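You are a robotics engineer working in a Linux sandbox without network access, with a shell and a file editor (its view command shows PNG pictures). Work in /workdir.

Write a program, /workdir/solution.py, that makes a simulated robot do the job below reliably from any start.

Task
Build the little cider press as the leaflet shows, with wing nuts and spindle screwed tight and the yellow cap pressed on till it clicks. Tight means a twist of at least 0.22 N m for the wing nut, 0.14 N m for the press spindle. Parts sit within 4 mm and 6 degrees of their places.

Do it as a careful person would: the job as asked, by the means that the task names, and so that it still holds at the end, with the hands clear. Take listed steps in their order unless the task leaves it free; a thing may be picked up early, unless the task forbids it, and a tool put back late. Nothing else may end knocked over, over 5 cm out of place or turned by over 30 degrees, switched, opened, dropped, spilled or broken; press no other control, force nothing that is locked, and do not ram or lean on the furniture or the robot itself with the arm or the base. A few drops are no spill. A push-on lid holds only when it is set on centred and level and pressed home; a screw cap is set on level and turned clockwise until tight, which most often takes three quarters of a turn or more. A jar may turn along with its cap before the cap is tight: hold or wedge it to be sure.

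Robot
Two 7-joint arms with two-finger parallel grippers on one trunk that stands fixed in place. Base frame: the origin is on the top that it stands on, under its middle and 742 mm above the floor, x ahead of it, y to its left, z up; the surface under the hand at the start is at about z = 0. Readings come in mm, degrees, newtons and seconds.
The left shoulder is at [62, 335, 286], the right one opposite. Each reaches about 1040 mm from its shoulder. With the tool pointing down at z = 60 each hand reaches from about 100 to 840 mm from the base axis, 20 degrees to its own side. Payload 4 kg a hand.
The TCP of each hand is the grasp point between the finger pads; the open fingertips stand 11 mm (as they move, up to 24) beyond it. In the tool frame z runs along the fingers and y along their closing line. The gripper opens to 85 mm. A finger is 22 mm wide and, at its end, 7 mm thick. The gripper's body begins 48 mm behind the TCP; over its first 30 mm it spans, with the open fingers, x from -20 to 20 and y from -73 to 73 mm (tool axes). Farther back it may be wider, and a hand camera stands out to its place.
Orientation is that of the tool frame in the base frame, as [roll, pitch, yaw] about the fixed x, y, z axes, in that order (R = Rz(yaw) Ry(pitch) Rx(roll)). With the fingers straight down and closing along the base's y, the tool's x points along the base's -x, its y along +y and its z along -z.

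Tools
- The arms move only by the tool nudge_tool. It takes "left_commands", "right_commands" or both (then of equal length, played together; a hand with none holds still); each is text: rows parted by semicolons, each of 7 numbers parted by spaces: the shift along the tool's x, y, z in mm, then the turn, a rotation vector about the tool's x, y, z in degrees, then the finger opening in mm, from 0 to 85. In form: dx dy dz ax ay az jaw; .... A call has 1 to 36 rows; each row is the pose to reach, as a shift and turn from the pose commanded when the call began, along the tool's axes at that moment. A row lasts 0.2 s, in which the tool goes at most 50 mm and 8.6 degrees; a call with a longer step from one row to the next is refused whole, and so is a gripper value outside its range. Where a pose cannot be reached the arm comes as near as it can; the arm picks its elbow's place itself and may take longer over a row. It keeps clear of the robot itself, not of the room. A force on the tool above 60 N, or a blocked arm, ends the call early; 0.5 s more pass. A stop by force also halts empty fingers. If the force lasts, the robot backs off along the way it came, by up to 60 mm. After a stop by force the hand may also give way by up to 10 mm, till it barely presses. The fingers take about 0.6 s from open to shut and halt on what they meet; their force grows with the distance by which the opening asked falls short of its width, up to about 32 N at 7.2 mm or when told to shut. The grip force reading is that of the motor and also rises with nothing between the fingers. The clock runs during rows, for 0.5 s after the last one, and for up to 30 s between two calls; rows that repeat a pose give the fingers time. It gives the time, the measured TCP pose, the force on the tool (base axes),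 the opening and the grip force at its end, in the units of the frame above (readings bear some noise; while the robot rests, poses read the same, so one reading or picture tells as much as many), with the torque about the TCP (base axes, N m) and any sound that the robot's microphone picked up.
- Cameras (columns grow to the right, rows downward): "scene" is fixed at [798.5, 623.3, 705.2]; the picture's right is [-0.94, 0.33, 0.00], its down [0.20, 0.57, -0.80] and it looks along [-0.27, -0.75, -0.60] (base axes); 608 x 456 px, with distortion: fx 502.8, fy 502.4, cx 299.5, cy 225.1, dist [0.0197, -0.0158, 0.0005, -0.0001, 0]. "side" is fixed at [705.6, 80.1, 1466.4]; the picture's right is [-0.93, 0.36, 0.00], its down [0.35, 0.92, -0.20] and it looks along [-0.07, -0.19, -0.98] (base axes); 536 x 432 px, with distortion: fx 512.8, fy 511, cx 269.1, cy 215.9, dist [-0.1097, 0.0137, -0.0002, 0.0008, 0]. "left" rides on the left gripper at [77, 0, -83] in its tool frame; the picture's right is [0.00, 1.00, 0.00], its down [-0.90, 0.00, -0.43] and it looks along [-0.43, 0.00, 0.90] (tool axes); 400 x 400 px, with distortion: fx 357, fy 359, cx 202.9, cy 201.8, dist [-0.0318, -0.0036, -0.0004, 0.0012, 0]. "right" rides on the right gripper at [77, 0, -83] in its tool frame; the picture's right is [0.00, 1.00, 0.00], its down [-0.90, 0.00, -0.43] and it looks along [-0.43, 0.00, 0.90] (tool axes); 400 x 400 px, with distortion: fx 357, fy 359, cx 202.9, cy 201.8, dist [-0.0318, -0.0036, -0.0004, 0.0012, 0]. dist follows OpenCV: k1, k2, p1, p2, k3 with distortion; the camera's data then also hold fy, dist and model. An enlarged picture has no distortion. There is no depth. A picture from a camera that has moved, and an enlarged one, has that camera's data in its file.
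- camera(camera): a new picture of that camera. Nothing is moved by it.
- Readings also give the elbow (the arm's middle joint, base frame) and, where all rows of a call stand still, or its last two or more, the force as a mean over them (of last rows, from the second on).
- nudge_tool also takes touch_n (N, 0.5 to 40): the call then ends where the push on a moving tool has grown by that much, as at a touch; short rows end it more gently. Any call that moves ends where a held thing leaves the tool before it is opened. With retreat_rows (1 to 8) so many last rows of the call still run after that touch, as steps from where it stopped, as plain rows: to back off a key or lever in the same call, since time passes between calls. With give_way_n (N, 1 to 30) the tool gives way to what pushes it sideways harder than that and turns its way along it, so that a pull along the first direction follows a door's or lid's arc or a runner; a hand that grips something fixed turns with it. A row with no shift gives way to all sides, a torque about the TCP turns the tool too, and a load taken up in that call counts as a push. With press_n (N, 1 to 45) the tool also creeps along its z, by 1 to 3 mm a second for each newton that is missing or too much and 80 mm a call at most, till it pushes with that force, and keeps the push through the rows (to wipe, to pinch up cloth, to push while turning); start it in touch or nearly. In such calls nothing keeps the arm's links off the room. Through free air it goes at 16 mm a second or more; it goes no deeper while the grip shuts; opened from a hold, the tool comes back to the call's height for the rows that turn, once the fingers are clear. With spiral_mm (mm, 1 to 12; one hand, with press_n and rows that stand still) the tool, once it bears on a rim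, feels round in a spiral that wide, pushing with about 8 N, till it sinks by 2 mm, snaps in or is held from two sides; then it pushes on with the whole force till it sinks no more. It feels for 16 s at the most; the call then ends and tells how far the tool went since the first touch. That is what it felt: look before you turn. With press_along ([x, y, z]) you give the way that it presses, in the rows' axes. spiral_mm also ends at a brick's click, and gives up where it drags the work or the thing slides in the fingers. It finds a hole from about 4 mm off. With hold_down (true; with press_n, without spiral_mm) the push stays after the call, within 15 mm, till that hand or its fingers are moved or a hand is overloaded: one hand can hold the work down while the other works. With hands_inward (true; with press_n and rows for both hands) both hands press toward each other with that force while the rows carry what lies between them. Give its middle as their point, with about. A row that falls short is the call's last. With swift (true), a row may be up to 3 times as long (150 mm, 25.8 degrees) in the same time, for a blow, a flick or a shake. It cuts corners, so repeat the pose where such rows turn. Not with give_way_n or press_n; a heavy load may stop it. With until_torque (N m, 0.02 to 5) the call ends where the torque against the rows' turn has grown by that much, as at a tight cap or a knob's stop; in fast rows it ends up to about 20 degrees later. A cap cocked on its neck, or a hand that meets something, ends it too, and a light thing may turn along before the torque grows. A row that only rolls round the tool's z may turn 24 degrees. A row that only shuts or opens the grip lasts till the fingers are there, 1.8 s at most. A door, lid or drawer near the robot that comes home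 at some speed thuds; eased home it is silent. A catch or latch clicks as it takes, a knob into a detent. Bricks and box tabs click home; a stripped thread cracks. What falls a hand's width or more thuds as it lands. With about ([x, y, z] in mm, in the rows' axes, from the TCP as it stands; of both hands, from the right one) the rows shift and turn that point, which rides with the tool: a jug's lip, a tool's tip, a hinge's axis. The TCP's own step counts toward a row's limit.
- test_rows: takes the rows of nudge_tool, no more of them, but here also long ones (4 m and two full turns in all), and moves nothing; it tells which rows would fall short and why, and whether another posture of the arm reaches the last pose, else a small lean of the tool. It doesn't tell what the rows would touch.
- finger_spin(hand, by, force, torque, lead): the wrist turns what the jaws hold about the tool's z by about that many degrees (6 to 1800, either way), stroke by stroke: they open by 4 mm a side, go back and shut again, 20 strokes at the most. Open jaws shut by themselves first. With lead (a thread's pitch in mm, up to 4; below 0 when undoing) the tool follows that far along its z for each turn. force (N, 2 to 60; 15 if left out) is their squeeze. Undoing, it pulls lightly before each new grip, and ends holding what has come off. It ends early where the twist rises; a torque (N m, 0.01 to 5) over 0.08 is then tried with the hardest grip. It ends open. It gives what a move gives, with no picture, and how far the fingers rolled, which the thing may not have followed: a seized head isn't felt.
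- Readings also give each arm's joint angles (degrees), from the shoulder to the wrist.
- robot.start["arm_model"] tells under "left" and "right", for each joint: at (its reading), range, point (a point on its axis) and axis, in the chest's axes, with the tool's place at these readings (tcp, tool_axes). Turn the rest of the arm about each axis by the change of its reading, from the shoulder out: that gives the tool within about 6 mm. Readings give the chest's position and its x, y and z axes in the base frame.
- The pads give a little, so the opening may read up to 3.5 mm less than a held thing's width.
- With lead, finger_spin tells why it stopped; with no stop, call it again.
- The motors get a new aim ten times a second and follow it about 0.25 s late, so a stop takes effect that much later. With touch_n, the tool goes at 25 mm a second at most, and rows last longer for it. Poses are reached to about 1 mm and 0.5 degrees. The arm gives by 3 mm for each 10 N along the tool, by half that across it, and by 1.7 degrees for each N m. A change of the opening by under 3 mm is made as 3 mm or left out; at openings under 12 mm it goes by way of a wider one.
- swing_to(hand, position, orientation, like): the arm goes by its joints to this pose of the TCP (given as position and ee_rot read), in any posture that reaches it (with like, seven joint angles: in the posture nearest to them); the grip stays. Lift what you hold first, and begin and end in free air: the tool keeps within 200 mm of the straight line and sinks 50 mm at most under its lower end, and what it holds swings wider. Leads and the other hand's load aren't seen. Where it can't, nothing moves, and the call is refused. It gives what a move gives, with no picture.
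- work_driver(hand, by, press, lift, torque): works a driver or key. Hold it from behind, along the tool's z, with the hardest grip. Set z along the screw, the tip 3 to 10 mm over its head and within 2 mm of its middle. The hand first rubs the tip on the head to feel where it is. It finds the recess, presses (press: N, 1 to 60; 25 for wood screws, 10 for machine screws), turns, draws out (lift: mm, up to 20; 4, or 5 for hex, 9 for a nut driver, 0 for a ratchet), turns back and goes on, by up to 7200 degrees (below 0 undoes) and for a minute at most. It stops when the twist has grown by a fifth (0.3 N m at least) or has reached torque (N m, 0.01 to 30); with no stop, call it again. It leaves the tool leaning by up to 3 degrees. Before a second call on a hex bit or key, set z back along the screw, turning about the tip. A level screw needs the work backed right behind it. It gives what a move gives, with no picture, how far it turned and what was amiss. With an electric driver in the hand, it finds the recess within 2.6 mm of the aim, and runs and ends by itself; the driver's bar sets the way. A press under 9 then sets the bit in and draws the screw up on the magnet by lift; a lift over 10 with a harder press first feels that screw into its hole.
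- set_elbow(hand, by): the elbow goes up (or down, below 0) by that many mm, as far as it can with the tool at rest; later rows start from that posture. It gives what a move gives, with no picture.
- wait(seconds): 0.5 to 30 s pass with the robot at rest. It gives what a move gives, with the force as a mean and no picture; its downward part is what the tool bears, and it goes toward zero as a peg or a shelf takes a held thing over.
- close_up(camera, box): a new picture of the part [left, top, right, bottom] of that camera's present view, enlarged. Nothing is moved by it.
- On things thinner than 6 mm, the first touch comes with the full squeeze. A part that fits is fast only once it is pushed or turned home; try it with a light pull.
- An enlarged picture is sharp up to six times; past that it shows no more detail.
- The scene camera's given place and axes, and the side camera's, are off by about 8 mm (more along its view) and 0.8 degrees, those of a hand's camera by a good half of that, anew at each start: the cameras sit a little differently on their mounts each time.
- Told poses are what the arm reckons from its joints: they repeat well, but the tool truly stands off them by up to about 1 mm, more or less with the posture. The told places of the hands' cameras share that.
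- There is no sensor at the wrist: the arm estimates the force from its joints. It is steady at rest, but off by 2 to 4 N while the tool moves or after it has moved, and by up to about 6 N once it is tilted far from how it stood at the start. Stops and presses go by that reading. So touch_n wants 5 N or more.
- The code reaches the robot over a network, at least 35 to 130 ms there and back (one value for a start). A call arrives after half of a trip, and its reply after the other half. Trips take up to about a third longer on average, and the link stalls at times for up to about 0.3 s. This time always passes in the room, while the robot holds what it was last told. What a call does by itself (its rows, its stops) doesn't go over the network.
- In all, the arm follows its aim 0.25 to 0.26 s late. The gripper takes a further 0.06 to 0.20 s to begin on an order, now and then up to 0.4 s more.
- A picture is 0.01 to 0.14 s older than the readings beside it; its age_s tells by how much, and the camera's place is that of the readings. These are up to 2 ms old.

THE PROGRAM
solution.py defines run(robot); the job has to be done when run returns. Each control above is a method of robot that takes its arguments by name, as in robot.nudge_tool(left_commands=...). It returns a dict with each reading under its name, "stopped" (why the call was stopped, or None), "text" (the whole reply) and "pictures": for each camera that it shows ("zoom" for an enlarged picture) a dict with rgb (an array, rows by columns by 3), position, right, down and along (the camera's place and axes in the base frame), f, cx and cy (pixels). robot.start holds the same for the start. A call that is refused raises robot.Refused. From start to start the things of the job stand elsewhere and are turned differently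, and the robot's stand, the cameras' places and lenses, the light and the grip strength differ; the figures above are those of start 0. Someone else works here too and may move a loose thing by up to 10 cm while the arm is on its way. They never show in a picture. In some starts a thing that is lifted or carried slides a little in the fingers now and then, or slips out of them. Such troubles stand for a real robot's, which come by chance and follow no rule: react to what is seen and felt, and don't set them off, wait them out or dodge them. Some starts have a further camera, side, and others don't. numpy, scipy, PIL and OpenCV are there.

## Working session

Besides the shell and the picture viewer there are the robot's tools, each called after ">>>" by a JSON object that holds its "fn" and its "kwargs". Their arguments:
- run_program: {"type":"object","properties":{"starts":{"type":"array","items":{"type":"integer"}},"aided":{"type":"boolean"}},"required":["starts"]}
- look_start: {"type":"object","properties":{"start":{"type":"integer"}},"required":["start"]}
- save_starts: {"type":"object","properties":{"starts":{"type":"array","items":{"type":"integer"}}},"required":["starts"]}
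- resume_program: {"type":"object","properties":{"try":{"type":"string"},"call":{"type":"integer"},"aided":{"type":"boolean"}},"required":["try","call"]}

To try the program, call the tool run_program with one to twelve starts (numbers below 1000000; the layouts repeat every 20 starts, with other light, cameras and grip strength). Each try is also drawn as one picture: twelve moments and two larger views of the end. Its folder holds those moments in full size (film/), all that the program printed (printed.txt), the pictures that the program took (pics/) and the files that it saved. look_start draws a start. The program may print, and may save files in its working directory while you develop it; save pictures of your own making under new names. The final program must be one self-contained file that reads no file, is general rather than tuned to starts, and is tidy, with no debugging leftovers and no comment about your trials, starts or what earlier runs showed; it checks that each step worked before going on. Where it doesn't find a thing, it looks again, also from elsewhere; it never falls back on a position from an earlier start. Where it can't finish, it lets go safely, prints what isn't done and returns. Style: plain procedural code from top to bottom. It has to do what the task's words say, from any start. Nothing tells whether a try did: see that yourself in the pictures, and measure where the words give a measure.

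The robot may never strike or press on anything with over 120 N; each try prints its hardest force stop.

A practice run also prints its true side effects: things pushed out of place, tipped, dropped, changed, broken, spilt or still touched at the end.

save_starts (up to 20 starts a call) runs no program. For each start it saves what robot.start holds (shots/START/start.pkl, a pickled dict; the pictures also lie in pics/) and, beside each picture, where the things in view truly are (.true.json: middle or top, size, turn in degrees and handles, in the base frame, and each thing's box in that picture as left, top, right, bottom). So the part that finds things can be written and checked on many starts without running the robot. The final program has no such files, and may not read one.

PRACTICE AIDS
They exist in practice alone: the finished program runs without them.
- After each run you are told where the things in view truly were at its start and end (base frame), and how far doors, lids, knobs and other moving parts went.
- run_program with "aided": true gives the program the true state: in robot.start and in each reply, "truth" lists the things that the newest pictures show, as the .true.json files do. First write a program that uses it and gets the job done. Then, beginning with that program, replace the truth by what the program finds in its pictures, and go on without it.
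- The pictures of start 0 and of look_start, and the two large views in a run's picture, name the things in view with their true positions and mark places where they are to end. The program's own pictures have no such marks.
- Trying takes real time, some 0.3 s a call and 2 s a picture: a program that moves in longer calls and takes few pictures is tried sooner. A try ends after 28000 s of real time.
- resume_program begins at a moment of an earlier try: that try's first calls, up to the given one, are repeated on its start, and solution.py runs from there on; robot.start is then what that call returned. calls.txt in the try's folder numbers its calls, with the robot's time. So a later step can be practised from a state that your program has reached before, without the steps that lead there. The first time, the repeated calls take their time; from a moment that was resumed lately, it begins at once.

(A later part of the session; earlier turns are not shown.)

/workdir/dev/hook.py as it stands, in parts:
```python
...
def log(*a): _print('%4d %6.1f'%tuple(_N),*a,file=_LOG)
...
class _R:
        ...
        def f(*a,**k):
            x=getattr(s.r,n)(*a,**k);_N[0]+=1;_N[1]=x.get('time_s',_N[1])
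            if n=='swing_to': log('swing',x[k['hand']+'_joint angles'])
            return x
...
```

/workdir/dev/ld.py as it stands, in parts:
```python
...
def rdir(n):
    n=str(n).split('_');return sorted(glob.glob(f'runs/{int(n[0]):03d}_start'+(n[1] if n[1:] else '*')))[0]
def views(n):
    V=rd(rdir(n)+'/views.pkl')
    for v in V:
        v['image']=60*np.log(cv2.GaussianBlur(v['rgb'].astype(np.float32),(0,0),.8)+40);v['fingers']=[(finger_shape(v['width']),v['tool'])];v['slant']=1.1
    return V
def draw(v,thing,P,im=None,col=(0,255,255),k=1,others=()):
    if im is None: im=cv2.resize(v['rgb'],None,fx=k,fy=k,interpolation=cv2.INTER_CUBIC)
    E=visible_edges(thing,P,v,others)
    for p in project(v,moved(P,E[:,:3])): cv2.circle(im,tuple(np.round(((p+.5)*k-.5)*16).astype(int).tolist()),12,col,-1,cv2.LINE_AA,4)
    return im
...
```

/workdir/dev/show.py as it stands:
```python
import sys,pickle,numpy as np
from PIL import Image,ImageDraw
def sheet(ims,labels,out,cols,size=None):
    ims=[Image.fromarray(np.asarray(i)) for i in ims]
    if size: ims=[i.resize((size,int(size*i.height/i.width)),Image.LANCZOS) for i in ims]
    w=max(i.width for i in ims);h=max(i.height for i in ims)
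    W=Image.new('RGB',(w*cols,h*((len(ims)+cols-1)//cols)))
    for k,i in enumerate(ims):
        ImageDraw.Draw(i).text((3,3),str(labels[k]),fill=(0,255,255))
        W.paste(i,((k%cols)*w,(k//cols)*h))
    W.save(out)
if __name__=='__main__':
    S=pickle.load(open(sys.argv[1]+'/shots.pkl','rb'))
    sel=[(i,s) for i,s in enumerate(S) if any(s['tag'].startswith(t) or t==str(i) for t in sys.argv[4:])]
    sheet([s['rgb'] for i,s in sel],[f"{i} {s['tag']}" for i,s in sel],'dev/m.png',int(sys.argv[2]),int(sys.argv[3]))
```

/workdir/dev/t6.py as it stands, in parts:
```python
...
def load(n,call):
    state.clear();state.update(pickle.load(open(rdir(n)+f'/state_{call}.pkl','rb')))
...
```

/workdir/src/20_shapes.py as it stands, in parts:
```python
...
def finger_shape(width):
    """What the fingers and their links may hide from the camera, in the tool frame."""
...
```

View /workdir/runs/022_start3/film.png

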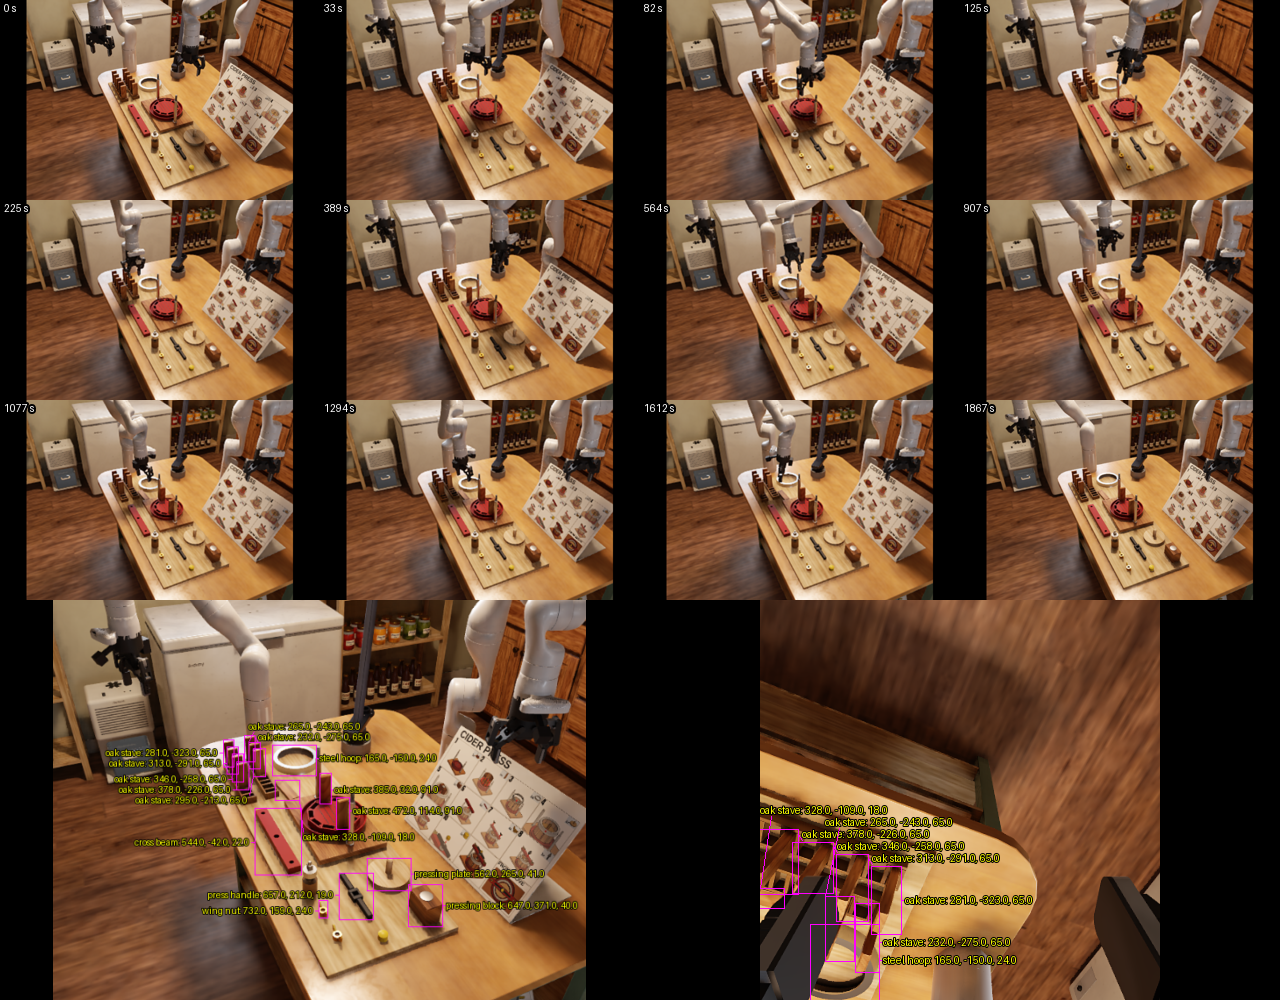

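```bash
cd /workdir && grep -v "spot .*\]  *\(cpu.*\)\?$" runs/022_start0/log.txt | sed -n 15,130p | cut -c1-230
```

```text
 143  255.8 inspect right stave [ 626.9 -345.5   12.     0.     0.    -0. ] d [-0.1  0.1 -0.  -0.   0.   0.1] v[38] q0.79 0.79 0.12 
 146  260.0 FORCED DROP stave [ 600. -324.  108.] None
 146  260.0 ## Trying again: forced drop.
 146  260.0 ===== stave real 364
 167  294.3 pin_down stave None v[43, 44, 45] best 0.21 raw 0.35 
 176  330.9 pin_down stave None v[46, 47, 48] best 0.34 raw 0.34 
 185  349.0 pin_down stave None v[49, 50, 51] best 0.00 raw 0.06 
 194  366.2 pin_down stave None v[52, 53, 54] best 0.00 raw 0.13 
 194  366.2 search stave [179. 145. 108.] missing 1 cpu 34
 215  402.1 pin_down stave None v[59, 60, 61] best 0.28 raw 0.34 
 224  440.3 pin_down stave None v[62, 63, 64] best 0.00 raw 0.70 cpu 3
 233  459.3 pin_down stave None v[65, 66, 67] best 0.00 raw 0.02 
 242  476.9 pin_down stave None v[68, 69, 70] best 0.00 raw 0.14 
 242  476.9 search stave [200. 150.   0.] missing 1 cpu 36
 263  513.2 pin_down stave None v[75, 76, 77] best -0.00 raw 0.06 
 272  558.5 pin_down stave None v[78, 79, 80] best 0.20 raw 0.53 
 281  574.4 pin_down stave None v[81, 82, 83] best 0.23 raw 0.28 
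 290  592.0 pin_down stave None v[84, 85, 86] best 0.00 raw 0.10 
 290  592.0 search stave [ -0. 150.   0.] missing 1 cpu 48
 311  630.9 pin_down stave None v[91, 92, 93] best 0.22 raw 0.24 cpu 3
 320  674.8 pin_down stave None v[94, 95, 96] best -0.00 raw 0.24 
 320  674.8 search stave [200. -40.   0.] missing 1 cpu 60
 341  710.7 pin_down stave None v[101, 102, 103] best 0.29 raw 0.32 
 350  746.9 pin_down stave None v[104, 105, 106] best 0.27 raw 0.37 
 359  764.4 pin_down stave None v[107, 108, 109] best -0.00 raw 0.11 
 359  764.4 search stave [400. 150.   0.] missing 1 cpu 31
 380  829.1 pin_down stave None v[114, 115, 116] best 0.29 raw 0.59 cpu 3
 389  845.8 pin_down stave None v[117, 118, 119] best 0.23 raw 0.37 cpu 3
 398  864.1 pin_down stave None v[120, 121, 122] best 0.00 raw 0.62 cpu 3
 398  864.1 search stave [ -0. -40.   0.] missing 1 cpu 65
 419  904.2 pin_down stave None v[127, 128, 129] best 0.22 raw 0.29 cpu 3
 419  904.2 search stave [400. -40.   0.] missing 1 cpu 29
 435  958.2 pin_down stave None v[134] best 0.19 raw 0.24 
 444  997.6 pin_down stave None v[135, 136, 137] best 0.00 raw 0.46 cpu 3
 444  997.6 search stave [ 200. -230.    0.] missing 1 cpu 30
 468 1047.2 pin_down stave None v[142, 143, 144] best -0.00 raw 0.09 cpu 3
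 477 1088.5 pin_down stave None v[145, 146, 147] best 0.29 raw 0.40 cpu 4
 488 1109.1 pin_down stave None v[148, 149, 150] best 0.22 raw 0.36 cpu 3
 488 1109.1 search stave [-200.  150.    0.] missing 1 cpu 37
 510 1178.2   send travel<pin_down right 20 [ 355.7  -54.1  227.2  -44.3   -5.8 -179.8] e [  4.5  -2.  -46.4   2.9  -0.2 -26.4] F [ 2.5 -1.  -0.4] T [ 0.05  0.43 -0.03] w 85.1   [175.3, -43.7, 93.6, 102.8, 49.0, 82.4, -136.7]
 511 1179.0   send travel<pin_down right 4 [ 355.9  -55.2  220.9  -48.3   -5.7 -179.4] e [  4.9  -1.9 -40.    2.9  -0.4 -22.4] F [ 2.3 -0.4 -0.1] T [0.11 0.42 0.01] w 85.1   [175.2, -48.4, 89.2, 103.6, 52.9, 85.9, -144.7]
 511 1179.0 ## Trying again: the right hand did not get to [354. -55. 181.].
 511 1179.0 ===== stave real 1894
 514 1190.8 swing [-21.5, 13.6, 1.9, 72.8, -0.3, 93.7, 1.3]
 536 1228.3 pin_down stave None v[161, 162, 163] best 0.18 raw 0.28 cpu 3
 545 1267.9 pin_down stave None v[164, 165, 166] best 0.34 raw 0.34 cpu 3
 554 1286.3 pin_down stave None v[167, 168, 169] best -0.00 raw 0.05 
 563 1304.3 pin_down stave None v[170, 171, 172] best 0.00 raw 0.13 cpu 3
 563 1304.3 search stave [179. 145. 108.] missing 1 cpu 39
 584 1342.0 pin_down stave None v[177, 178, 179] best 0.25 raw 0.35 cpu 3
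 593 1383.2 pin_down stave None v[180, 181, 182] best 0.00 raw 0.26 cpu 3
 604 1404.5 pin_down stave None v[183, 184, 185] best 0.30 raw 0.44 cpu 4
 613 1424.3 pin_down stave None v[186, 187, 188] best -0.00 raw 0.06 
 613 1424.3 search stave [200. 150.   0.] missing 1 cpu 41
 634 1462.6 pin_down stave None v[193, 194, 195] best 0.18 raw 0.18 cpu 3
 643 1508.2 pin_down stave None v[196, 197, 198] best 0.32 raw 0.55 cpu 3
 652 1526.2 pin_down stave None v[199, 200, 201] best 0.00 raw 0.09 cpu 3
 661 1545.8 pin_down stave None v[202, 203, 204] best -0.00 raw 0.12 cpu 3
 661 1545.8 search stave [ -0. 150.   0.] missing 1 cpu 68
 682 1584.1 pin_down stave None v[209, 210, 211] best 0.19 raw 0.23 cpu 3
 692 1630.0 pin_down stave None v[212, 213, 214] best 0.20 raw 0.20 cpu 3
 701 1647.7 pin_down stave None v[215, 216, 217] best -0.00 raw 0.27 cpu 3
 710 1664.7 pin_down stave None v[218, 219, 220] best 0.00 raw 0.17 cpu 3
 710 1664.7 search stave [200. -40.   0.] missing 1 cpu 70
 731 1702.0 pin_down stave None v[225, 226, 227] best 0.21 raw 0.51 cpu 3
 740 1739.1 pin_down stave None v[228, 229, 230] best 0.23 raw 0.34 
 749 1755.3 pin_down stave None v[231, 232, 233] best 0.29 raw 0.35 
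 758 1772.3 pin_down stave None v[234, 235, 236] best -0.00 raw 0.14 
 758 1772.3 search stave [400. 150.   0.] missing 1 cpu 34
 779 1836.8 pin_down stave None v[241, 242, 243] best 0.30 raw 0.58 
 788 1852.9 pin_down stave None v[244, 245, 246] best 0.23 raw 0.35 
 797 1869.0 pin_down stave None v[247, 248, 249] best 0.23 raw 0.37 
 797 1869.0 search stave [ -0. -40.   0.] missing 1 cpu 53
 818 1906.9 pin_down stave None v[254, 255, 256] best 0.00 raw 0.25 
 827 1941.5 pin_down stave None v[257, 258, 259] best -0.00 raw 0.13 
 827 1941.5 search stave [400. -40.   0.] missing 1 cpu 25
 848 1996.5 pin_down stave None v[264, 265, 266] best 0.00 raw 0.49 
 848 1996.5 search stave [ 200. -230.    0.] missing 1 cpu 23
 872 2046.0 pin_down stave None v[271, 272, 273] best 0.00 raw 0.09 
 881 2080.5 pin_down stave None v[274, 275, 276] best 0.27 raw 0.51 
 892 2100.1 pin_down stave None v[277, 278, 279] best 0.00 raw 0.30 
 902 2118.6 pin_down stave None v[280, 281, 282] best 0.23 raw 0.37 
 902 2118.6 search stave [-200.  150.    0.] missing 1 cpu 31
 926 2185.9 pin_down stave None v[287, 288, 289] best 0.00 raw 0.07 
 926 2185.9 search stave [  -0. -230.    0.] missing 1 cpu 25
 950 2262.3 pin_down stave None v[294, 295, 296] best 0.18 raw 0.18 
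 950 2262.3 search stave [-200.  -40.    0.] missing 1 cpu 47
 954 2278.9 swing [-22.8, 13.4, 0.2, 73.0, 0.0, 93.4, 0.6]
 976 2315.8 pin_down stave None v[301, 302, 303] best 0.00 raw 0.12 
 985 2350.7 pin_down stave None v[304, 305, 306] best 0.15 raw 0.20 
 985 2350.7 search stave [ 400. -230.    0.] missing 1 cpu 27
1008 2417.4 pin_down stave None v[311, 312, 313] best -0.00 raw 0.08 
1018 2435.2 pin_down stave None v[314, 315, 316] best -0.00 raw 0.35 
1027 2452.2 pin_down stave None v[317, 318, 319] best 0.00 raw 0.07 
1027 2452.2 search stave [-200. -230.    0.] missing 1 cpu 30
1048 2508.4 pin_down stave None v[324, 325, 326] best 0.00 raw 0.06 
1057 2525.9 pin_down stave None v[327, 328, 329] best -0.00 raw 0.08 
1066 2542.4 pin_down stave None v[330, 331, 332] best 0.19 raw 0.36 
1066 2542.4 search stave [-400.  150.    0.] missing 1 cpu 28
1087 2595.0 pin_down stave None v[337, 338, 339] best 0.16 raw 0.16 
1096 2611.2 pin_down stave None v[340, 341, 342] best 0.00 raw 0.20 
1096 2611.2 search stave [-400.  -40.    0.] missing 1 cpu 25
1108 2632.8 search stave [-400. -230.    0.] missing 1 cpu 21
1108 2632.8 plan stave 18 goals right w30/46 grip [  0.    0.  116.6 -90.    0.  180. ] tool [ 558.6 -391.7  128.6  -89.9    0.   180. ] joints [3.2, 14.9, 35.1, 86.2, -8.8, 81.5, 10.1] 
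1113 2664.7 inspect right stave [ 558.9 -391.6   12.     0.1    0.    -0. ] d [ 0.3  0.1 -0.  -0.   0.  -0.1] v[347] q0.81 0.81 0.40 
1117 2668.3 inspect right stave [ 559.1 -391.5   12.    -0.1    0.    -0. ] d [ 0.2  0.1 -0.  -0.   0.  -0.1] v[348] q0.82 0.82 0.12 
1123 2679.2 measure_hold right stave w 30.0 d [ 0.6  0.4  0.  -0.1 -0.6 -0. ] free [ 3.   0.2 -3.6 -0.3 -1.  -0.2] v[349] q0.87 0.91 0.79 0.81 0.91 0.91 
1125 2683.0   send feel<insert right 8 [ 455.  -205.8  154.7   89.9   -0.1  180. ] e [-0.  -0.1 -3.2  0.   0.   0.1] F [ 2.6  1.1 -1.1] T [-0.07  0.53  0.07] w 30.0 stopped in row 8 (right hand): touch  
1125 2683.0 let_go stave in press frame [ 59.9  -0.3  38.2 -90.2  -0.1  -0.7]
1129 2686.6 locate right stave [0.  0.  0.4 0.  0.4 0.3] v[350] q0.77 0.78 0.77 
1129 2686.6 ===== stave real 4546
1129 2686.6 plan stave 16 goals right w30/46 grip [  0.    0.  116.6 -90.    0.  180. ] tool [ 626.5 -391.5  128.6  -89.9    0.  -180. ] joints [21.1, 20.2, 5.2, 101.4, -2.2, 58.4, 74.8] 
1133 2695.0 inspect right stave [ 627.1 -391.5   12.    -0.     0.    -0. ] d [ 0.6 -0.  -0.  -0.   0.  -0.1] v[351] q0.80 0.80 0.36 
1137 2698.6 inspect right stave [ 626.9 -391.4   12.    -0.     0.    -0. ] d [-0.2  0.2 -0.  -0.   0.   0. ] v[352] q0.74 0.74 0.41 
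1140 2705.2 FORCED DROP stave [419. -96. 182.] thud
1140 2705.2 ## Trying again: forced drop.
```

View /workdir/runs/022_start0/film.png

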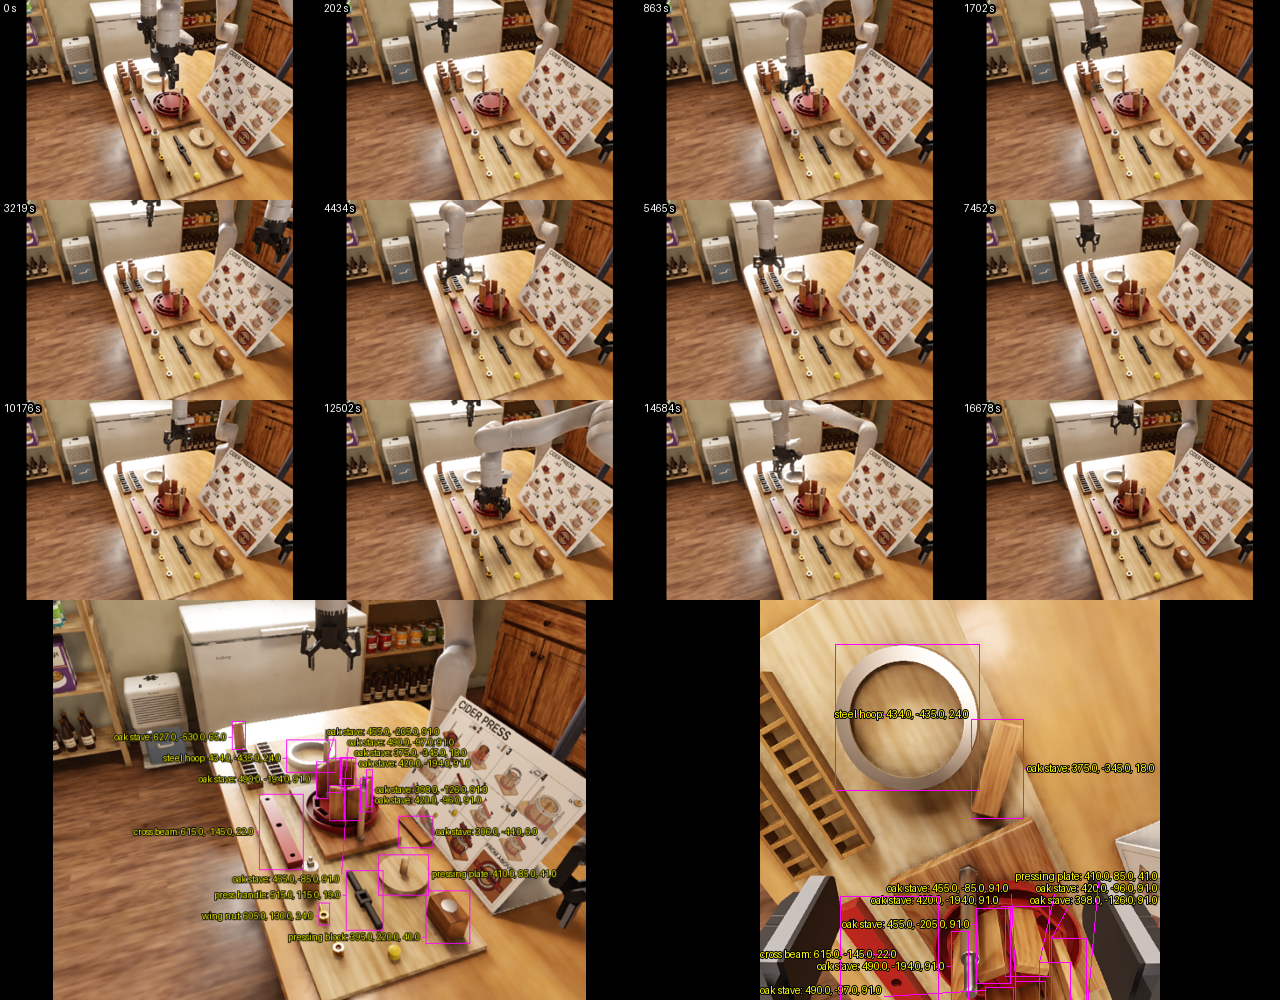

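```bash
cd /workdir && cat dev/sv.py dev/ld.py && python3 dev/sv.py 22_0 4 330 raw 39 40 41 42 46 47 48 59; sed -n 17,28p runs/022_start0/log.txt | cut -c1-230; grep -n "FORCED\|##\|pin_down stave (\|plan\|let_go\|inspect" runs/022_start0/log.txt | sed -n 16,90p | cut -c1-210
```

```text
# sv.py RUN cols size n n n-m ... : views with the last fits drawn
from ld import *
V=views(sys.argv[1]);F=rd(rdir(sys.argv[1])+'/fits.pkl') if glob.glob(rdir(sys.argv[1])+'/fits.pkl') else []
ids=[]
for a in sys.argv[4:]:
    if a=='raw': F=[];continue
    a=a.split('-');ids+=range(int(a[0]),min(len(V),int(a[-1])+1))
ims=[];lab=[]
for i in ids:
    v=V[i];im=v['rgb'].copy();l=str(i);best={}
    for f in F:
        if i in f['views'] and (f['name'] not in best or len(f['views'])>len(best[f['name']]['views']) or f['q']>best[f['name']]['q']): best[f['name']]=f
    for f,c in zip(best.values(),[(0,255,255),(0,255,0),(255,0,255),(255,255,0)]*5):
        if f['name'] in SHAPES: draw(dict(v,pose=f['cams'][f['views'].index(i)]),SHAPES[f['name']],f['place'],im,c);l+=' %s %.2f'%(f['name'],f['q'])
    ims.append(im);lab.append(l)
sheet(ims,lab,'dev/m.png',int(sys.argv[2]),int(sys.argv[3]))
import pickle,sys,glob,numpy as np,time,re
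exec('\n'.join(open(f).read() for f in sorted(glob.glob('src/*.py'))))
from show import sheet
np.set_printoptions(suppress=True,precision=2,linewidth=200)
def P6(m): return None if m is None else np.r_[m[:3,3],Rotation.from_matrix(m[:3,:3]).as_euler('xyz',degrees=True)[::-1]].round(2)
def rd(p):
    out=[]
    with open(p,'rb') as f:
        while 1:
            try: out.append(pickle.load(f))
            except EOFError: return out
def rdir(n):
    n=str(n).split('_');return sorted(glob.glob(f'runs/{int(n[0]):03d}_start'+(n[1] if n[1:] else '*')))[0]
def views(n):
    V=rd(rdir(n)+'/views.pkl')
    for v in V:
        v['image']=60*np.log(cv2.GaussianBlur(v['rgb'].astype(np.float32),(0,0),.8)+40);v['fingers']=[(finger_shape(v['width']),v['tool'])];v['slant']=1.1
    return V
def draw(v,thing,P,im=None,col=(0,255,255),k=1,others=()):
    if im is None: im=cv2.resize(v['rgb'],None,fx=k,fy=k,interpolation=cv2.INTER_CUBIC)
    E=visible_edges(thing,P,v,others)
    for p in project(v,moved(P,E[:,:3])): cv2.circle(im,tuple(np.round(((p+.5)*k-.5)*16).astype(int).tolist()),12,col,-1,cv2.LINE_AA,4)
    return im
def setup(n):
    "state as after find_press, from an old run"
    st=pickle.load(open(rdir(n)+'/state.pkl','rb'))
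    state.clear();state.update(built=[("base",np.eye(4))],shunned=[("table",np.eye(4))]+[("leaflet's space",pose(x)) for x in(-250,250)],found={k:[] for k in PARTS},stands=[],trail=None,sounds='')
    for h in HANDS:
        a=st[h];p=a['press']
        if p[:2,1]@p[:2,3]<0: a['press']=p@pose(yaw=180)
        a['load']=None;state[h]=a
    return st
# board arrangement in the press frame
TRUE={'hoop':[(290,-25)],'plate':[(-230,-45)],'block':[(-365,-60)],'beam':[(0,160)],'handle':[(-260,60)],'spindle':[(-200,150)],'nut':[(-275,150),(-350,150)],'cap':[(-390,60)],'stave':[(201+46*k,y) for k in range(5) for y in(104,172)]}
Still running in the background as job /tmp/bash_jobs.1000/15a0820717f8 (pid 7333).
```

View /workdir/dev/m.png

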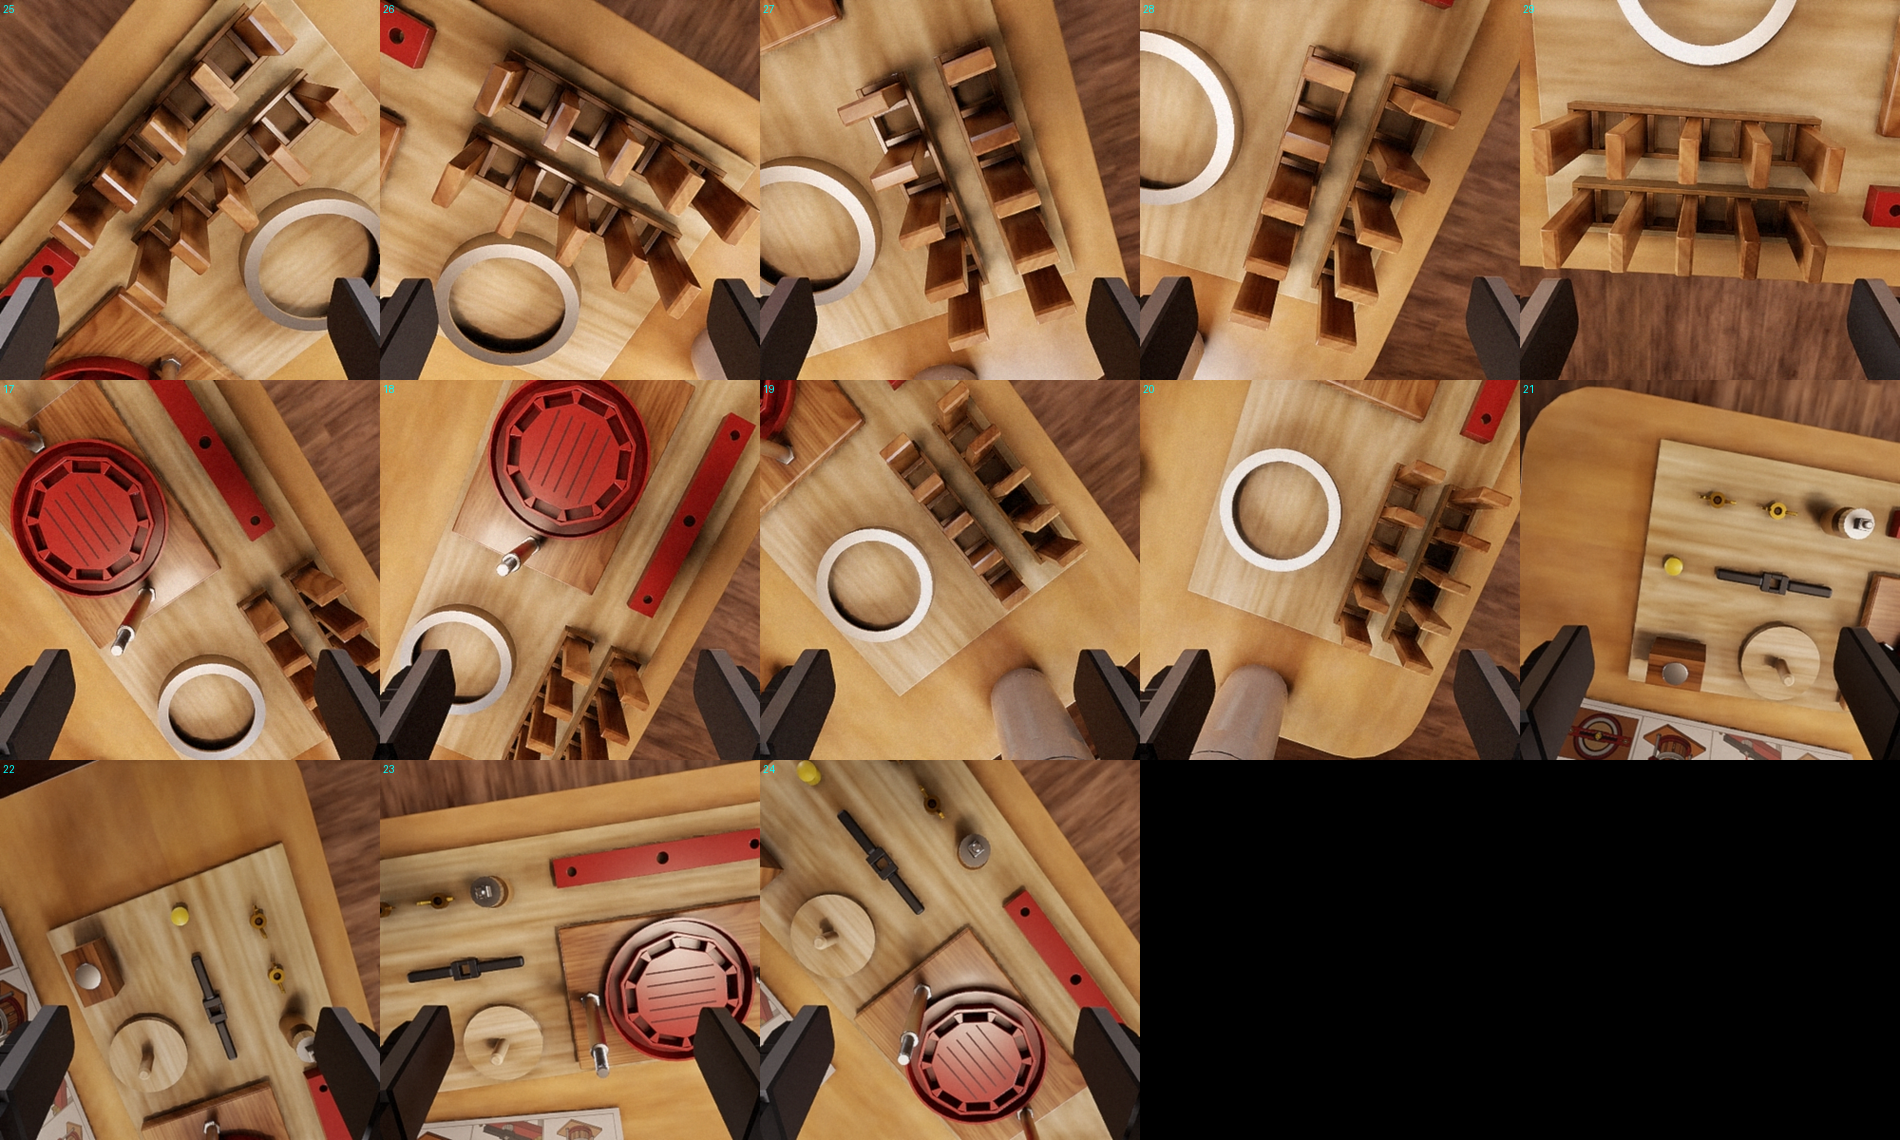

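```bash
cd /workdir; cat /tmp/bash_jobs.1000/15a0820717f8/rc 2>/dev/null; ps aux --sort=-%mem | head -5; free -m; ls -la runs/022_start0/*.pkl | head -3; ls -la runs/022_start*/views.pkl runs/022_start*/fits.pkl
```

```text
0
USER       PID %CPU %MEM    VSZ   RSS TTY      STAT START   TIME COMMAND
root         1  0.3  0.3  65916 13604 ?        S<Ll 09:45   2:29 /process_api --firecracker-init --addr 0.0.0.0:2024 --max-ws-buffer-size 32768 --block-local-connections --log-vsock-port 5002 --control-vsock-port 5001 --listen-vsock-port 2024 --tcp-readiness-only --auth-required
agent     7369  0.0  0.1   7112  4236 ?        R    22:58   0:00 ps aux --sort=-%mem
agent     7370  0.0  0.0   7696  3268 ?        S    22:58   0:00 head -5
               total        used        free      shared  buff/cache   available
Mem:            3984         276        3805          13          54        3708
Swap:              0           0           0
-rw-r--r-- 1 agent agent   67532387 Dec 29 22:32 runs/022_start0/fits.pkl
-rw-r--r-- 1 agent agent    4879007 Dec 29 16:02 runs/022_start0/state_1140.pkl
-rw-r--r-- 1 agent agent    4878372 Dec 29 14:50 runs/022_start0/state_115.pkl
-rw-r--r-- 1 agent agent   67532387 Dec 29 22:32 runs/022_start0/fits.pkl
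-rw-r--r-- 1 agent agent 1006557795 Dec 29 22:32 runs/022_start0/views.pkl
-rw-r--r-- 1 agent agent   22213769 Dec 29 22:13 runs/022_start1/fits.pkl
-rw-r--r-- 1 agent agent  366282870 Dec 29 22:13 runs/022_start1/views.pkl
-rw-r--r-- 1 agent agent   35750009 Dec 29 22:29 runs/022_start2/fits.pkl
-rw-r--r-- 1 agent agent  436944331 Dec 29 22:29 runs/022_start2/views.pkl
-rw-r--r-- 1 agent agent    6523104 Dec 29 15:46 runs/022_start3/fits.pkl
-rw-r--r-- 1 agent agent   92291631 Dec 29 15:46 runs/022_start3/views.pkl
-rw-r--r-- 1 agent agent    5031079 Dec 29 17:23 runs/022_start4/fits.pkl
-rw-r--r-- 1 agent agent   99021039 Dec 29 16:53 runs/022_start4/views.pkl
-rw-r--r-- 1 agent agent   10412229 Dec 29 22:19 runs/022_start5/fits.pkl
-rw-r--r-- 1 agent agent  169201240 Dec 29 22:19 runs/022_start5/views.pkl
```

```bash
cd /workdir && python3 - <<'E'
s=open('dev/ld.py').read()
a=s.index('def views(n):');b=s.index('def draw(')
s=s[:a]+'''class views:
    "lazy: views('22_0')[i] or [a:b]"
    def __init__(s,n):
        import os
        s.p=rdir(n)+'/views.pkl';ix='dev/ix_%s.pkl'%os.path.basename(rdir(n));s.c={}
        if os.path.exists(ix): s.o=pickle.load(open(ix,'rb'))
        else:
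            s.o=[]
            with open(s.p,'rb') as f:
                while 1:
                    t=f.tell()
                    try: pickle.load(f);s.o.append(t)
                    except (EOFError,pickle.UnpicklingError): break
            pickle.dump(s.o,open(ix,'wb'))
    def __len__(s): return len(s.o)
    def __getitem__(s,i):
        if isinstance(i,slice): return [s[k] for k in range(*i.indices(len(s)))]
        if i not in s.c:
            if len(s.c)>40: s.c.clear()
            with open(s.p,'rb') as f: f.seek(s.o[i]);v=pickle.load(f)
            v['image']=60*np.log(cv2.GaussianBlur(v['rgb'].astype(np.float32),(0,0),.8)+40);v['fingers']=[(finger_shape(v['width']),v['tool'])];v['slant']=1.1
            s.c[i]=v
        return s.c[i]
'''+s[b:]
open('dev/ld.py','w').write(s)
s=open('dev/sv.py').read().replace("if glob.glob(rdir(sys.argv[1])+'/fits.pkl') else []","if 'raw' not in sys.argv else []")
open('dev/sv.py','w').write(s)
E
tail -n +44 /tmp/bash_jobs.1000/15a0820717f8/stdout | cut -c1-220; timeout 100 python3 dev/sv.py 22_0 4 330 raw 39 40 41 42 46 47 48 59
```

```text
    for h in HANDS:
        a=st[h];p=a['press']
        if p[:2,1]@p[:2,3]<0: a['press']=p@pose(yaw=180)
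        a['load']=None;state[h]=a
    return st
# board arrangement in the press frame
TRUE={'hoop':[(290,-25)],'plate':[(-230,-45)],'block':[(-365,-60)],'beam':[(0,160)],'handle':[(-260,60)],'spindle':[(-200,150)],'nut':[(-275,150),(-350,150)],'cap':[(-390,60)],'stave':[(201+46*k,y) for k in range(5) for 
 119  223.0 inspect right stave [ 558.9 -345.5   12.     0.1    0.    -0. ] d [ 0.2  0.1 -0.  -0.   0.   0.6] v[33] q0.78 0.78 0.39 
 123  226.8 inspect right stave [ 559.1 -345.4   12.     0.1    0.    -0. ] d [ 0.2  0.2 -0.  -0.   0.   0.1] v[34] q0.80 0.80 0.30 
 129  237.0 measure_hold right stave w 30.0 d [ 0.1  0.2  0.1 -0.2  0.6  0.1] free [ 0.5  0.2 -0.8 -0.2  0.7  0.3] v[35] q0.83 0.83 0.82 0.80 0.83 0.82 
 131  240.7   send feel<insert right 8 [ 455.7  -84.8  154.7   89.9   -0.1 -179.9] e [-0.4  0.5 -2.9  0.1 -0.   0.1] F [ 2.4 -0.1  0.7] T [-0.2   0.5  -0.04] w 30.0 stopped in row 8 (right hand): touch  
 131  240.7 let_go stave in press frame [-59.4   0.5  37.9 -90.1  -0.3   0.5]
 135  244.1 locate right stave [-0.2  0.2  0.1  0.  -0.2 -0.4] v[36] q0.89 0.88 0.89 
 135  244.1 ===== stave real 346
 135  244.1 plan stave 18 goals right w30/46 grip [  0.    0.  116.6 -90.    0.  180. ] tool [ 626.6 -345.7  128.6  -90.2    0.   180. ] joints [28.7, 26.6, -4.3, 91.2, 2.0, 62.3, 56.4] 
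 139  252.2 inspect right stave [ 627.  -345.6   12.    -0.1    0.    -0. ] d [ 0.4  0.1 -0.  -0.   0.   0.1] v[37] q0.75 0.75 0.30 
 143  255.8 inspect right stave [ 626.9 -345.5   12.     0.     0.    -0. ] d [-0.1  0.1 -0.  -0.   0.   0.1] v[38] q0.79 0.79 0.12 
 146  260.0 FORCED DROP stave [ 600. -324.  108.] None
 146  260.0 ## Trying again: forced drop.
190:1133 2695.0 inspect right stave [ 627.1 -391.5   12.    -0.     0.    -0. ] d [ 0.6 -0.  -0.  -0.   0.  -0.1] v[351] q0.80 0.80 0.36 
191:1137 2698.6 inspect right stave [ 626.9 -391.4   12.    -0.     0.    -0. ] d [-0.2  0.2 -0.  -0.   0.   0. ] v[352] q0.74 0.74 0.41 
192:1140 2705.2 FORCED DROP stave [419. -96. 182.] thud
193:1140 2705.2 ## Trying again: forced drop.
277:1645 3988.7 plan stave 16 goals right w30/46 grip [ -0.    0.  116.6 -90.    0.  180. ] tool [ 558.7 -437.8  128.6  -89.5    0.   180. ] joints [87.1, -55.3, 86.4, 109.1, 50.5, 79.3, 63.9] 
278:1649 3999.3 inspect right stave [ 559.  -437.7   12.     0.1    0.    -0. ] d [ 0.3  0.1 -0.  -0.   0.  -0.4] v[516] q0.86 0.86 0.42 
279:1653 4002.9 inspect right stave [ 558.8 -437.5   12.     0.4    0.    -0. ] d [-0.1  0.2 -0.  -0.   0.   0.2] v[517] q0.78 0.78 0.28 
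281:1660 4013.8 let_go stave in press frame [-48.6 -34.9  50.3 126.    0.3  -0.6]
284:1664 4017.2 plan stave 14 goals right w30/46 grip [  0.    0.  116.6 -90.    0.  180. ] tool [ 626.8 -437.7  128.6  -89.4    0.   180. ] joints [170.0, -33.1, 117.1, 98.5, 31.5, 68.5, -115.3] 
286:1670 4033.4 inspect right stave [ 627.  -437.5   12.     0.     0.    -0. ] d [ 0.2  0.3 -0.  -0.   0.  -0.6] v[520] q0.85 0.85 0.40 
287:1674 4037.0 inspect right stave [ 627.  -437.4   12.     0.2    0.    -0. ] d [ 0.   0.1 -0.  -0.   0.   0.2] v[521] q0.78 0.35 0.78 
289:1682 4049.6 let_go stave in press frame [  48.3  -35.5   50.8 -125.8    0.    -0.6]
292:1686 4053.0 plan stave 12 goals right w30/46 grip [  0.   -0.  116.6 -90.    0.  180. ] tool [ 558.9 -483.9  128.6  -88.7    0.   180. ] joints [4.3, 17.2, -20.8, 104.7, 7.0, 59.3, 26.3] 
293:1690 4060.4 inspect right stave [ 558.9 -483.6   12.     0.2    0.    -0. ] d [-0.   0.3 -0.  -0.   0.  -1.1] v[524] q0.77 0.77 0.45 
294:1694 4063.9 inspect right stave [ 559.1 -483.4   12.    -0.1    0.    -0. ] d [ 0.2  0.2 -0.  -0.   0.  -0.3] v[525] q0.78 0.78 0.37 
295:1697 4072.1 FORCED DROP stave [490. -96. 213.] thud
296:1697 4072.1 ## Trying again: forced drop.
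311:1788 4316.6 pin_down stave ([136, 158, 35, 73], array([ 614. , -330.5,   19.6, -179.2,    2. ,   72.5])) v[553, 554, 555] best 0.51 raw 0.79 
318:1804 4377.0 ## Trying again: the left hand did not get to [489.  63. 144.].
342:1945 4746.7 ## Trying again: the left hand did not get to [534.  60. 155.].
429:2475 6093.8 plan stave 12 goals right w30/46 grip [  0.    9.9 119.6 -90.  -32.  180. ] tool [ 610.9 -219.4   64.8   89.1   40.5  177.4] joints [-66.3, 23.2, -33.4, 106.9, 8.5, 56.0, 107.9] 
430:2478 6102.7 inspect right stave None d None v[774] q0.19 0.04 0.02 
431:2478 6102.7 ## Trying again: the stave is not where it was seen.
435:2499 6165.0 pin_down stave ([138, 158, 36, 72], array([ 614.4, -332.6,   20. , -178.9,    1.6,   72.1])) v[779, 780, 781] best 0.60 raw 0.60 
456:2628 6494.8 pin_down stave ([-3, 46, 111, 0], array([ 500.8, -142.2,   58.1,  -54.2,    0. ,    0. ])) v[822, 823, 824] best 0.67 raw 0.67 cpu 3
514:2969 7347.2 plan stave 12 goals right w30/46 grip [  0.    0.  116.6  90.    0.  180. ] tool [ 500.8 -142.2  174.8   35.8    0.   180. ] joints [-16.7, 13.9, 8.5, 85.3, -2.3, 81.0, 3.2] 
515:2973 7376.5 inspect right stave [ 500.5 -142.8   58.1  -53.5   -0.    -0. ] d [ 0.2 -0.6 -0.  -0.  -0.   0.7] v[935] q0.78 0.78 0.19 
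516:2977 7380.3 inspect right stave [ 500.4 -142.8   58.1  -53.6   -0.    -0. ] d [-0.1 -0.1 -0.  -0.   0.  -0.1] v[936] q0.86 0.80 0.17 
518:2984 7388.4 let_go stave in press frame [-48.4  35.6  51.   54.2   0.1   0.5]
521:2988 7392.6 plan stave 10 goals right w30/46 grip [ -0.   15.4 117.5  90.   56.  180. ] tool [ 611.  -225.5   70.7  -89.4  -16.1 -178.3] joints [16.7, 30.2, -18.8, 84.6, 10.3, 66.9, 17.2] 
522:2992 7400.6 inspect right stave [ 613.8 -331.7   19.9 -179.9    1.6   72.1] d [ 0.6 -0.3  0.8  0.  -0.9 -0.3] v[939] q0.90 0.90 0.33 
523:2996 7404.7 inspect right stave [ 613.9 -331.3   19.9 -179.7    1.6   72.1] d [-0.2 -0.1  0.4 -0.   0.1  0. ] v[940] q0.94 0.94 0.25 
525:3003 7416.2 let_go stave in press frame [ 48.3  35.6  48.8 -54.3   0.1  -0.5]
528:3007 7419.4 plan stave 8 goals right w30/46 grip [  0.    0.  116.6 -90.    0.  180. ] tool [ 626.8 -483.9  128.6  -89.7    0.   180. ] joints [-10.9, 56.4, -0.3, 63.0, -35.6, 104.6, -38.2] 
529:3010 7424.8 inspect right stave [ 627.2 -483.5   12.     0.     0.    -0. ] d [ 0.4  0.4 -0.  -0.   0.  -0.3] v[943] q0.91 0.91 0.37 
530:3014 7429.1 inspect right stave [ 627.1 -483.5   12.     0.3    0.    -0. ] d [-0.1 -0.  -0.  -0.   0.   0.3] v[944] q0.86 0.86 0.45 
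532:3023 7442.7 let_go stave in press frame [-19.3 -56.2  51.  162.   -0.1  -0.1]
535:3027 7446.2 plan stave 6 goals right w30/46 grip [  0.    0.  116.6 -90.    0.  180. ] tool [ 558.9 -530.2  128.6  -88.6    0.   180. ] joints [30.9, 16.7, 1.2, 103.8, -1.5, 59.3, -47.0] 
536:3030 7451.9 inspect right stave [ 558.9 -529.4   12.     0.2    0.    -0. ] d [-0.   0.8 -0.   0.   0.  -1.2] v[947] q0.92 0.92 0.46 
537:3034 7455.5 inspect right stave [ 559.2 -529.4   12.     0.2    0.    -0. ] d [ 0.3 -0.  -0.  -0.   0.   0. ] v[948] q0.88 0.88 0.43 
538:3037 7462.3 FORCED DROP stave [ 407. -186.  213.] None
539:3037 7462.3 ## Trying again: forced drop.
555:3136 7724.4 pin_down stave ([206, -83, 19, 90], array([ 404.5, -309.7,   18.1,  142.1,   -0.7,  -89.5])) v[979, 980, 981] best 0.81 raw 0.81 
622:3530 8766.0 plan stave 6 goals right w30/39 grip [  0.1 -18.7 119.4  90.  -40.  180. ] tool [ 331.3 -403.8   37.9 -128.7   49.5  179. ] joints [-68.4, 30.9, -76.1, 83.5, 29.9, 88.5, -28.6] 
623:3536 8784.5 inspect right stave [ 402.2 -312.8   18.1  141.9   -0.7  -89.5] d [-0.1  0.   3.9 -0.   0.1  0. ] v[1106] q0.59 -0.01 0.09 
624:3540 8787.7 inspect right stave None d None v[1107] q0.32 0.07 0.20 
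625:3542 8790.1 ## Trying again: the stave was not gripped.
629:3565 8851.2 pin_down stave ([206, -83, 18, 90], array([ 404.4, -309.8,   18.2,  -37.9,    0.9,   89.7])) v[1112, 1113, 1114] best 0.83 raw 0.83 
714:4082 10143.0 plan stave 6 goals right w30/39 grip [ -0.1  19.1 119.4 -90.  -40.  180. ] tool [ 331.2 -403.9   37.9 -129.    49.7  178.7] joints [27.3, 26.7, 78.6, 86.6, -26.1, 88.0, 28.9] 
715:4088 10160.9 inspect right stave [ 403.4 -311.8   18.2  -38.     0.8   89.8] d [ 0.4 -0.   2.3  0.  -0.   0. ] v[1283] q0.61 -0.01 0.08 
716:4092 10164.2 inspect right stave None d None v[1284] q0.32 0.10 0.20 
717:4094 10166.3 ## Trying again: the stave was not gripped.
721:4117 10229.3 pin_down stave ([206, -84, 19, 89], array([ 339.4, -393.3,   18. ,  142.2,   -0.1,   89.3])) v[1289, 1290, 1291] best 0.66 raw 0.66 
798:4567 11398.4 plan stave 6 goals right w30/39 grip [  0.  -19.5 119.2  90.  -40.  180. ] tool [ 330.6 -404.8   37.3 -127.9   50.7  179.8] joints [0.4, 15.0, 31.3, 85.6, -7.8, 81.8, 9.0] 
799:4572 11414.5 inspect right stave [ 403.9 -310.    19.3  142.6   -0.1  -90.7] d [ 0.1  0.  -0.3  0.  -0.3 -0. ] v[1440] q0.46 0.01 0.14 
800:4576 11417.7 inspect right stave None d None v[1441] q0.44 0.15 0.17 
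801:4578 11419.8 ## Trying again: the stave was not gripped.
805:4601 11485.6 pin_down stave ([206, -83, 18, 90], array([ 404.4, -309.8,   18.3,  142. ,   -0.9,  -89.8])) v[1446, 1447, 1448] best 0.76 raw 0.76 cpu 3
887:5077 12715.2 plan stave 6 goals right w30/39 grip [  0.1 -20.5 118.7  90.  -48.  180. ] tool [ 331.6 -403.4   39.3 -128.7   41.8  178.8] joints [-61.2, 22.4, -56.3, 83.8, 18.4, 83.8, -17.4] 
888:5082 12730.5 inspect right stave [ 403.5 -311.3   18.3  142.2   -0.9  -89.8] d [-0.2  0.   1.7 -0.  -0.1  0. ] v[1602] q0.77 -0.05 -0.01 
889:5086 12733.9 inspect right stave [ 402.6 -312.6   18.2  142.    -0.9  -89.8] d [-0.2  0.   1.6 -0.   0.2  0. ] v[1603] q0.52 -0.03 0.08 
890:5089 12737.8 ## Trying again: the stave was not gripped.
894:5110 12791.4 pin_down stave ([204, -82, 18, 90], array([ 407.6, -309.3,   18.2,  -40.7,    1. ,   89.8])) v[1608, 1609, 1610] best 0.82 raw 0.82 
976:5604 14035.0 plan stave 6 goals right w30/39 grip [ -0.1  19.2 119.4 -90.  -40.  180. ] tool [ 330.  -399.9   38.  -131.9   49.7  178.5] joints [-33.6, 14.7, -14.0, 84.8, 3.5, 80.8, -2.9] 
977:5609 14050.0 inspect right stave [ 406.9 -310.6   18.3  -41.     1.    89.8] d [ 0.3  0.   1.4  0.  -0.3  0. ] v[1770] q0.58 0.08 0.08 
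978:5613 14053.3 inspect right stave [ 406.7 -311.7   18.2  -41.1    1.    89.8] d [ 0.6 -0.1  1.   0.  -0.1  0. ] v[1771] q0.65 0.04 0.12 
979:5616 14057.4 ## Trying again: the stave was not gripped.
983:5639 14126.9 pin_down stave ([201, -81, 19, 90], array([ 407.6, -305.9,   18.3,  -39.7,    1.2,   89.7])) v[1776, 1777, 1778] best 0.77 raw 0.77 cpu 3
1064:6124 15351.9 plan stave 6 goals right w30/39 grip [ -0.1  20.4 118.7 -90.  -48.  180. ] tool [ 332.1 -397.3   39.4 -130.7   41.6  178.5] joints [-42.2, 15.9, -25.9, 84.4, 6.9, 81.2, -6.1] 
1065:6130 15370.0 inspect right stave [ 406.2 -307.6   18.3  -39.6    1.2   89.7] d [ 0.  -0.   2.2  0.   0.1  0. ] v[1935] q0.74 0.02 0.03 
1066:6134 15373.2 inspect right stave [ 406.2 -308.4   18.3  -39.9    1.1   89.7] d [ 0.5 -0.   0.6  0.  -0.4  0. ] v[1936] q0.49 0.00 0.10 
1067:6137 15377.1 ## Trying again: the stave was not gripped.
1071:6158 15438.8 pin_down stave ([200, -81, 19, 90], array([ 408. , -305. ,   18.3,  -39.9,    1.2,   89.7])) v[1941, 1942, 1943] best 0.77 raw 0.77 cpu 3
1147:6588 16566.1 plan stave 6 goals right w30/39 grip [  -0.1   19.2  115.4  -90.   -40.  -180. ] tool [ 334.2 -393.6   38.1 -131.3   49.7  178.2] joints [-69.7, 35.0, -82.9, 83.5, 34.6, 91.0, -33.1] 
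1148:6594 16584.0 inspect right stave [ 406.4 -307.5   18.3  -40.1    1.2   89.7] d [ 0.4 -0.   3.   0.  -0.2  0. ] v[2082] q0.54 0.01 0.07 
```

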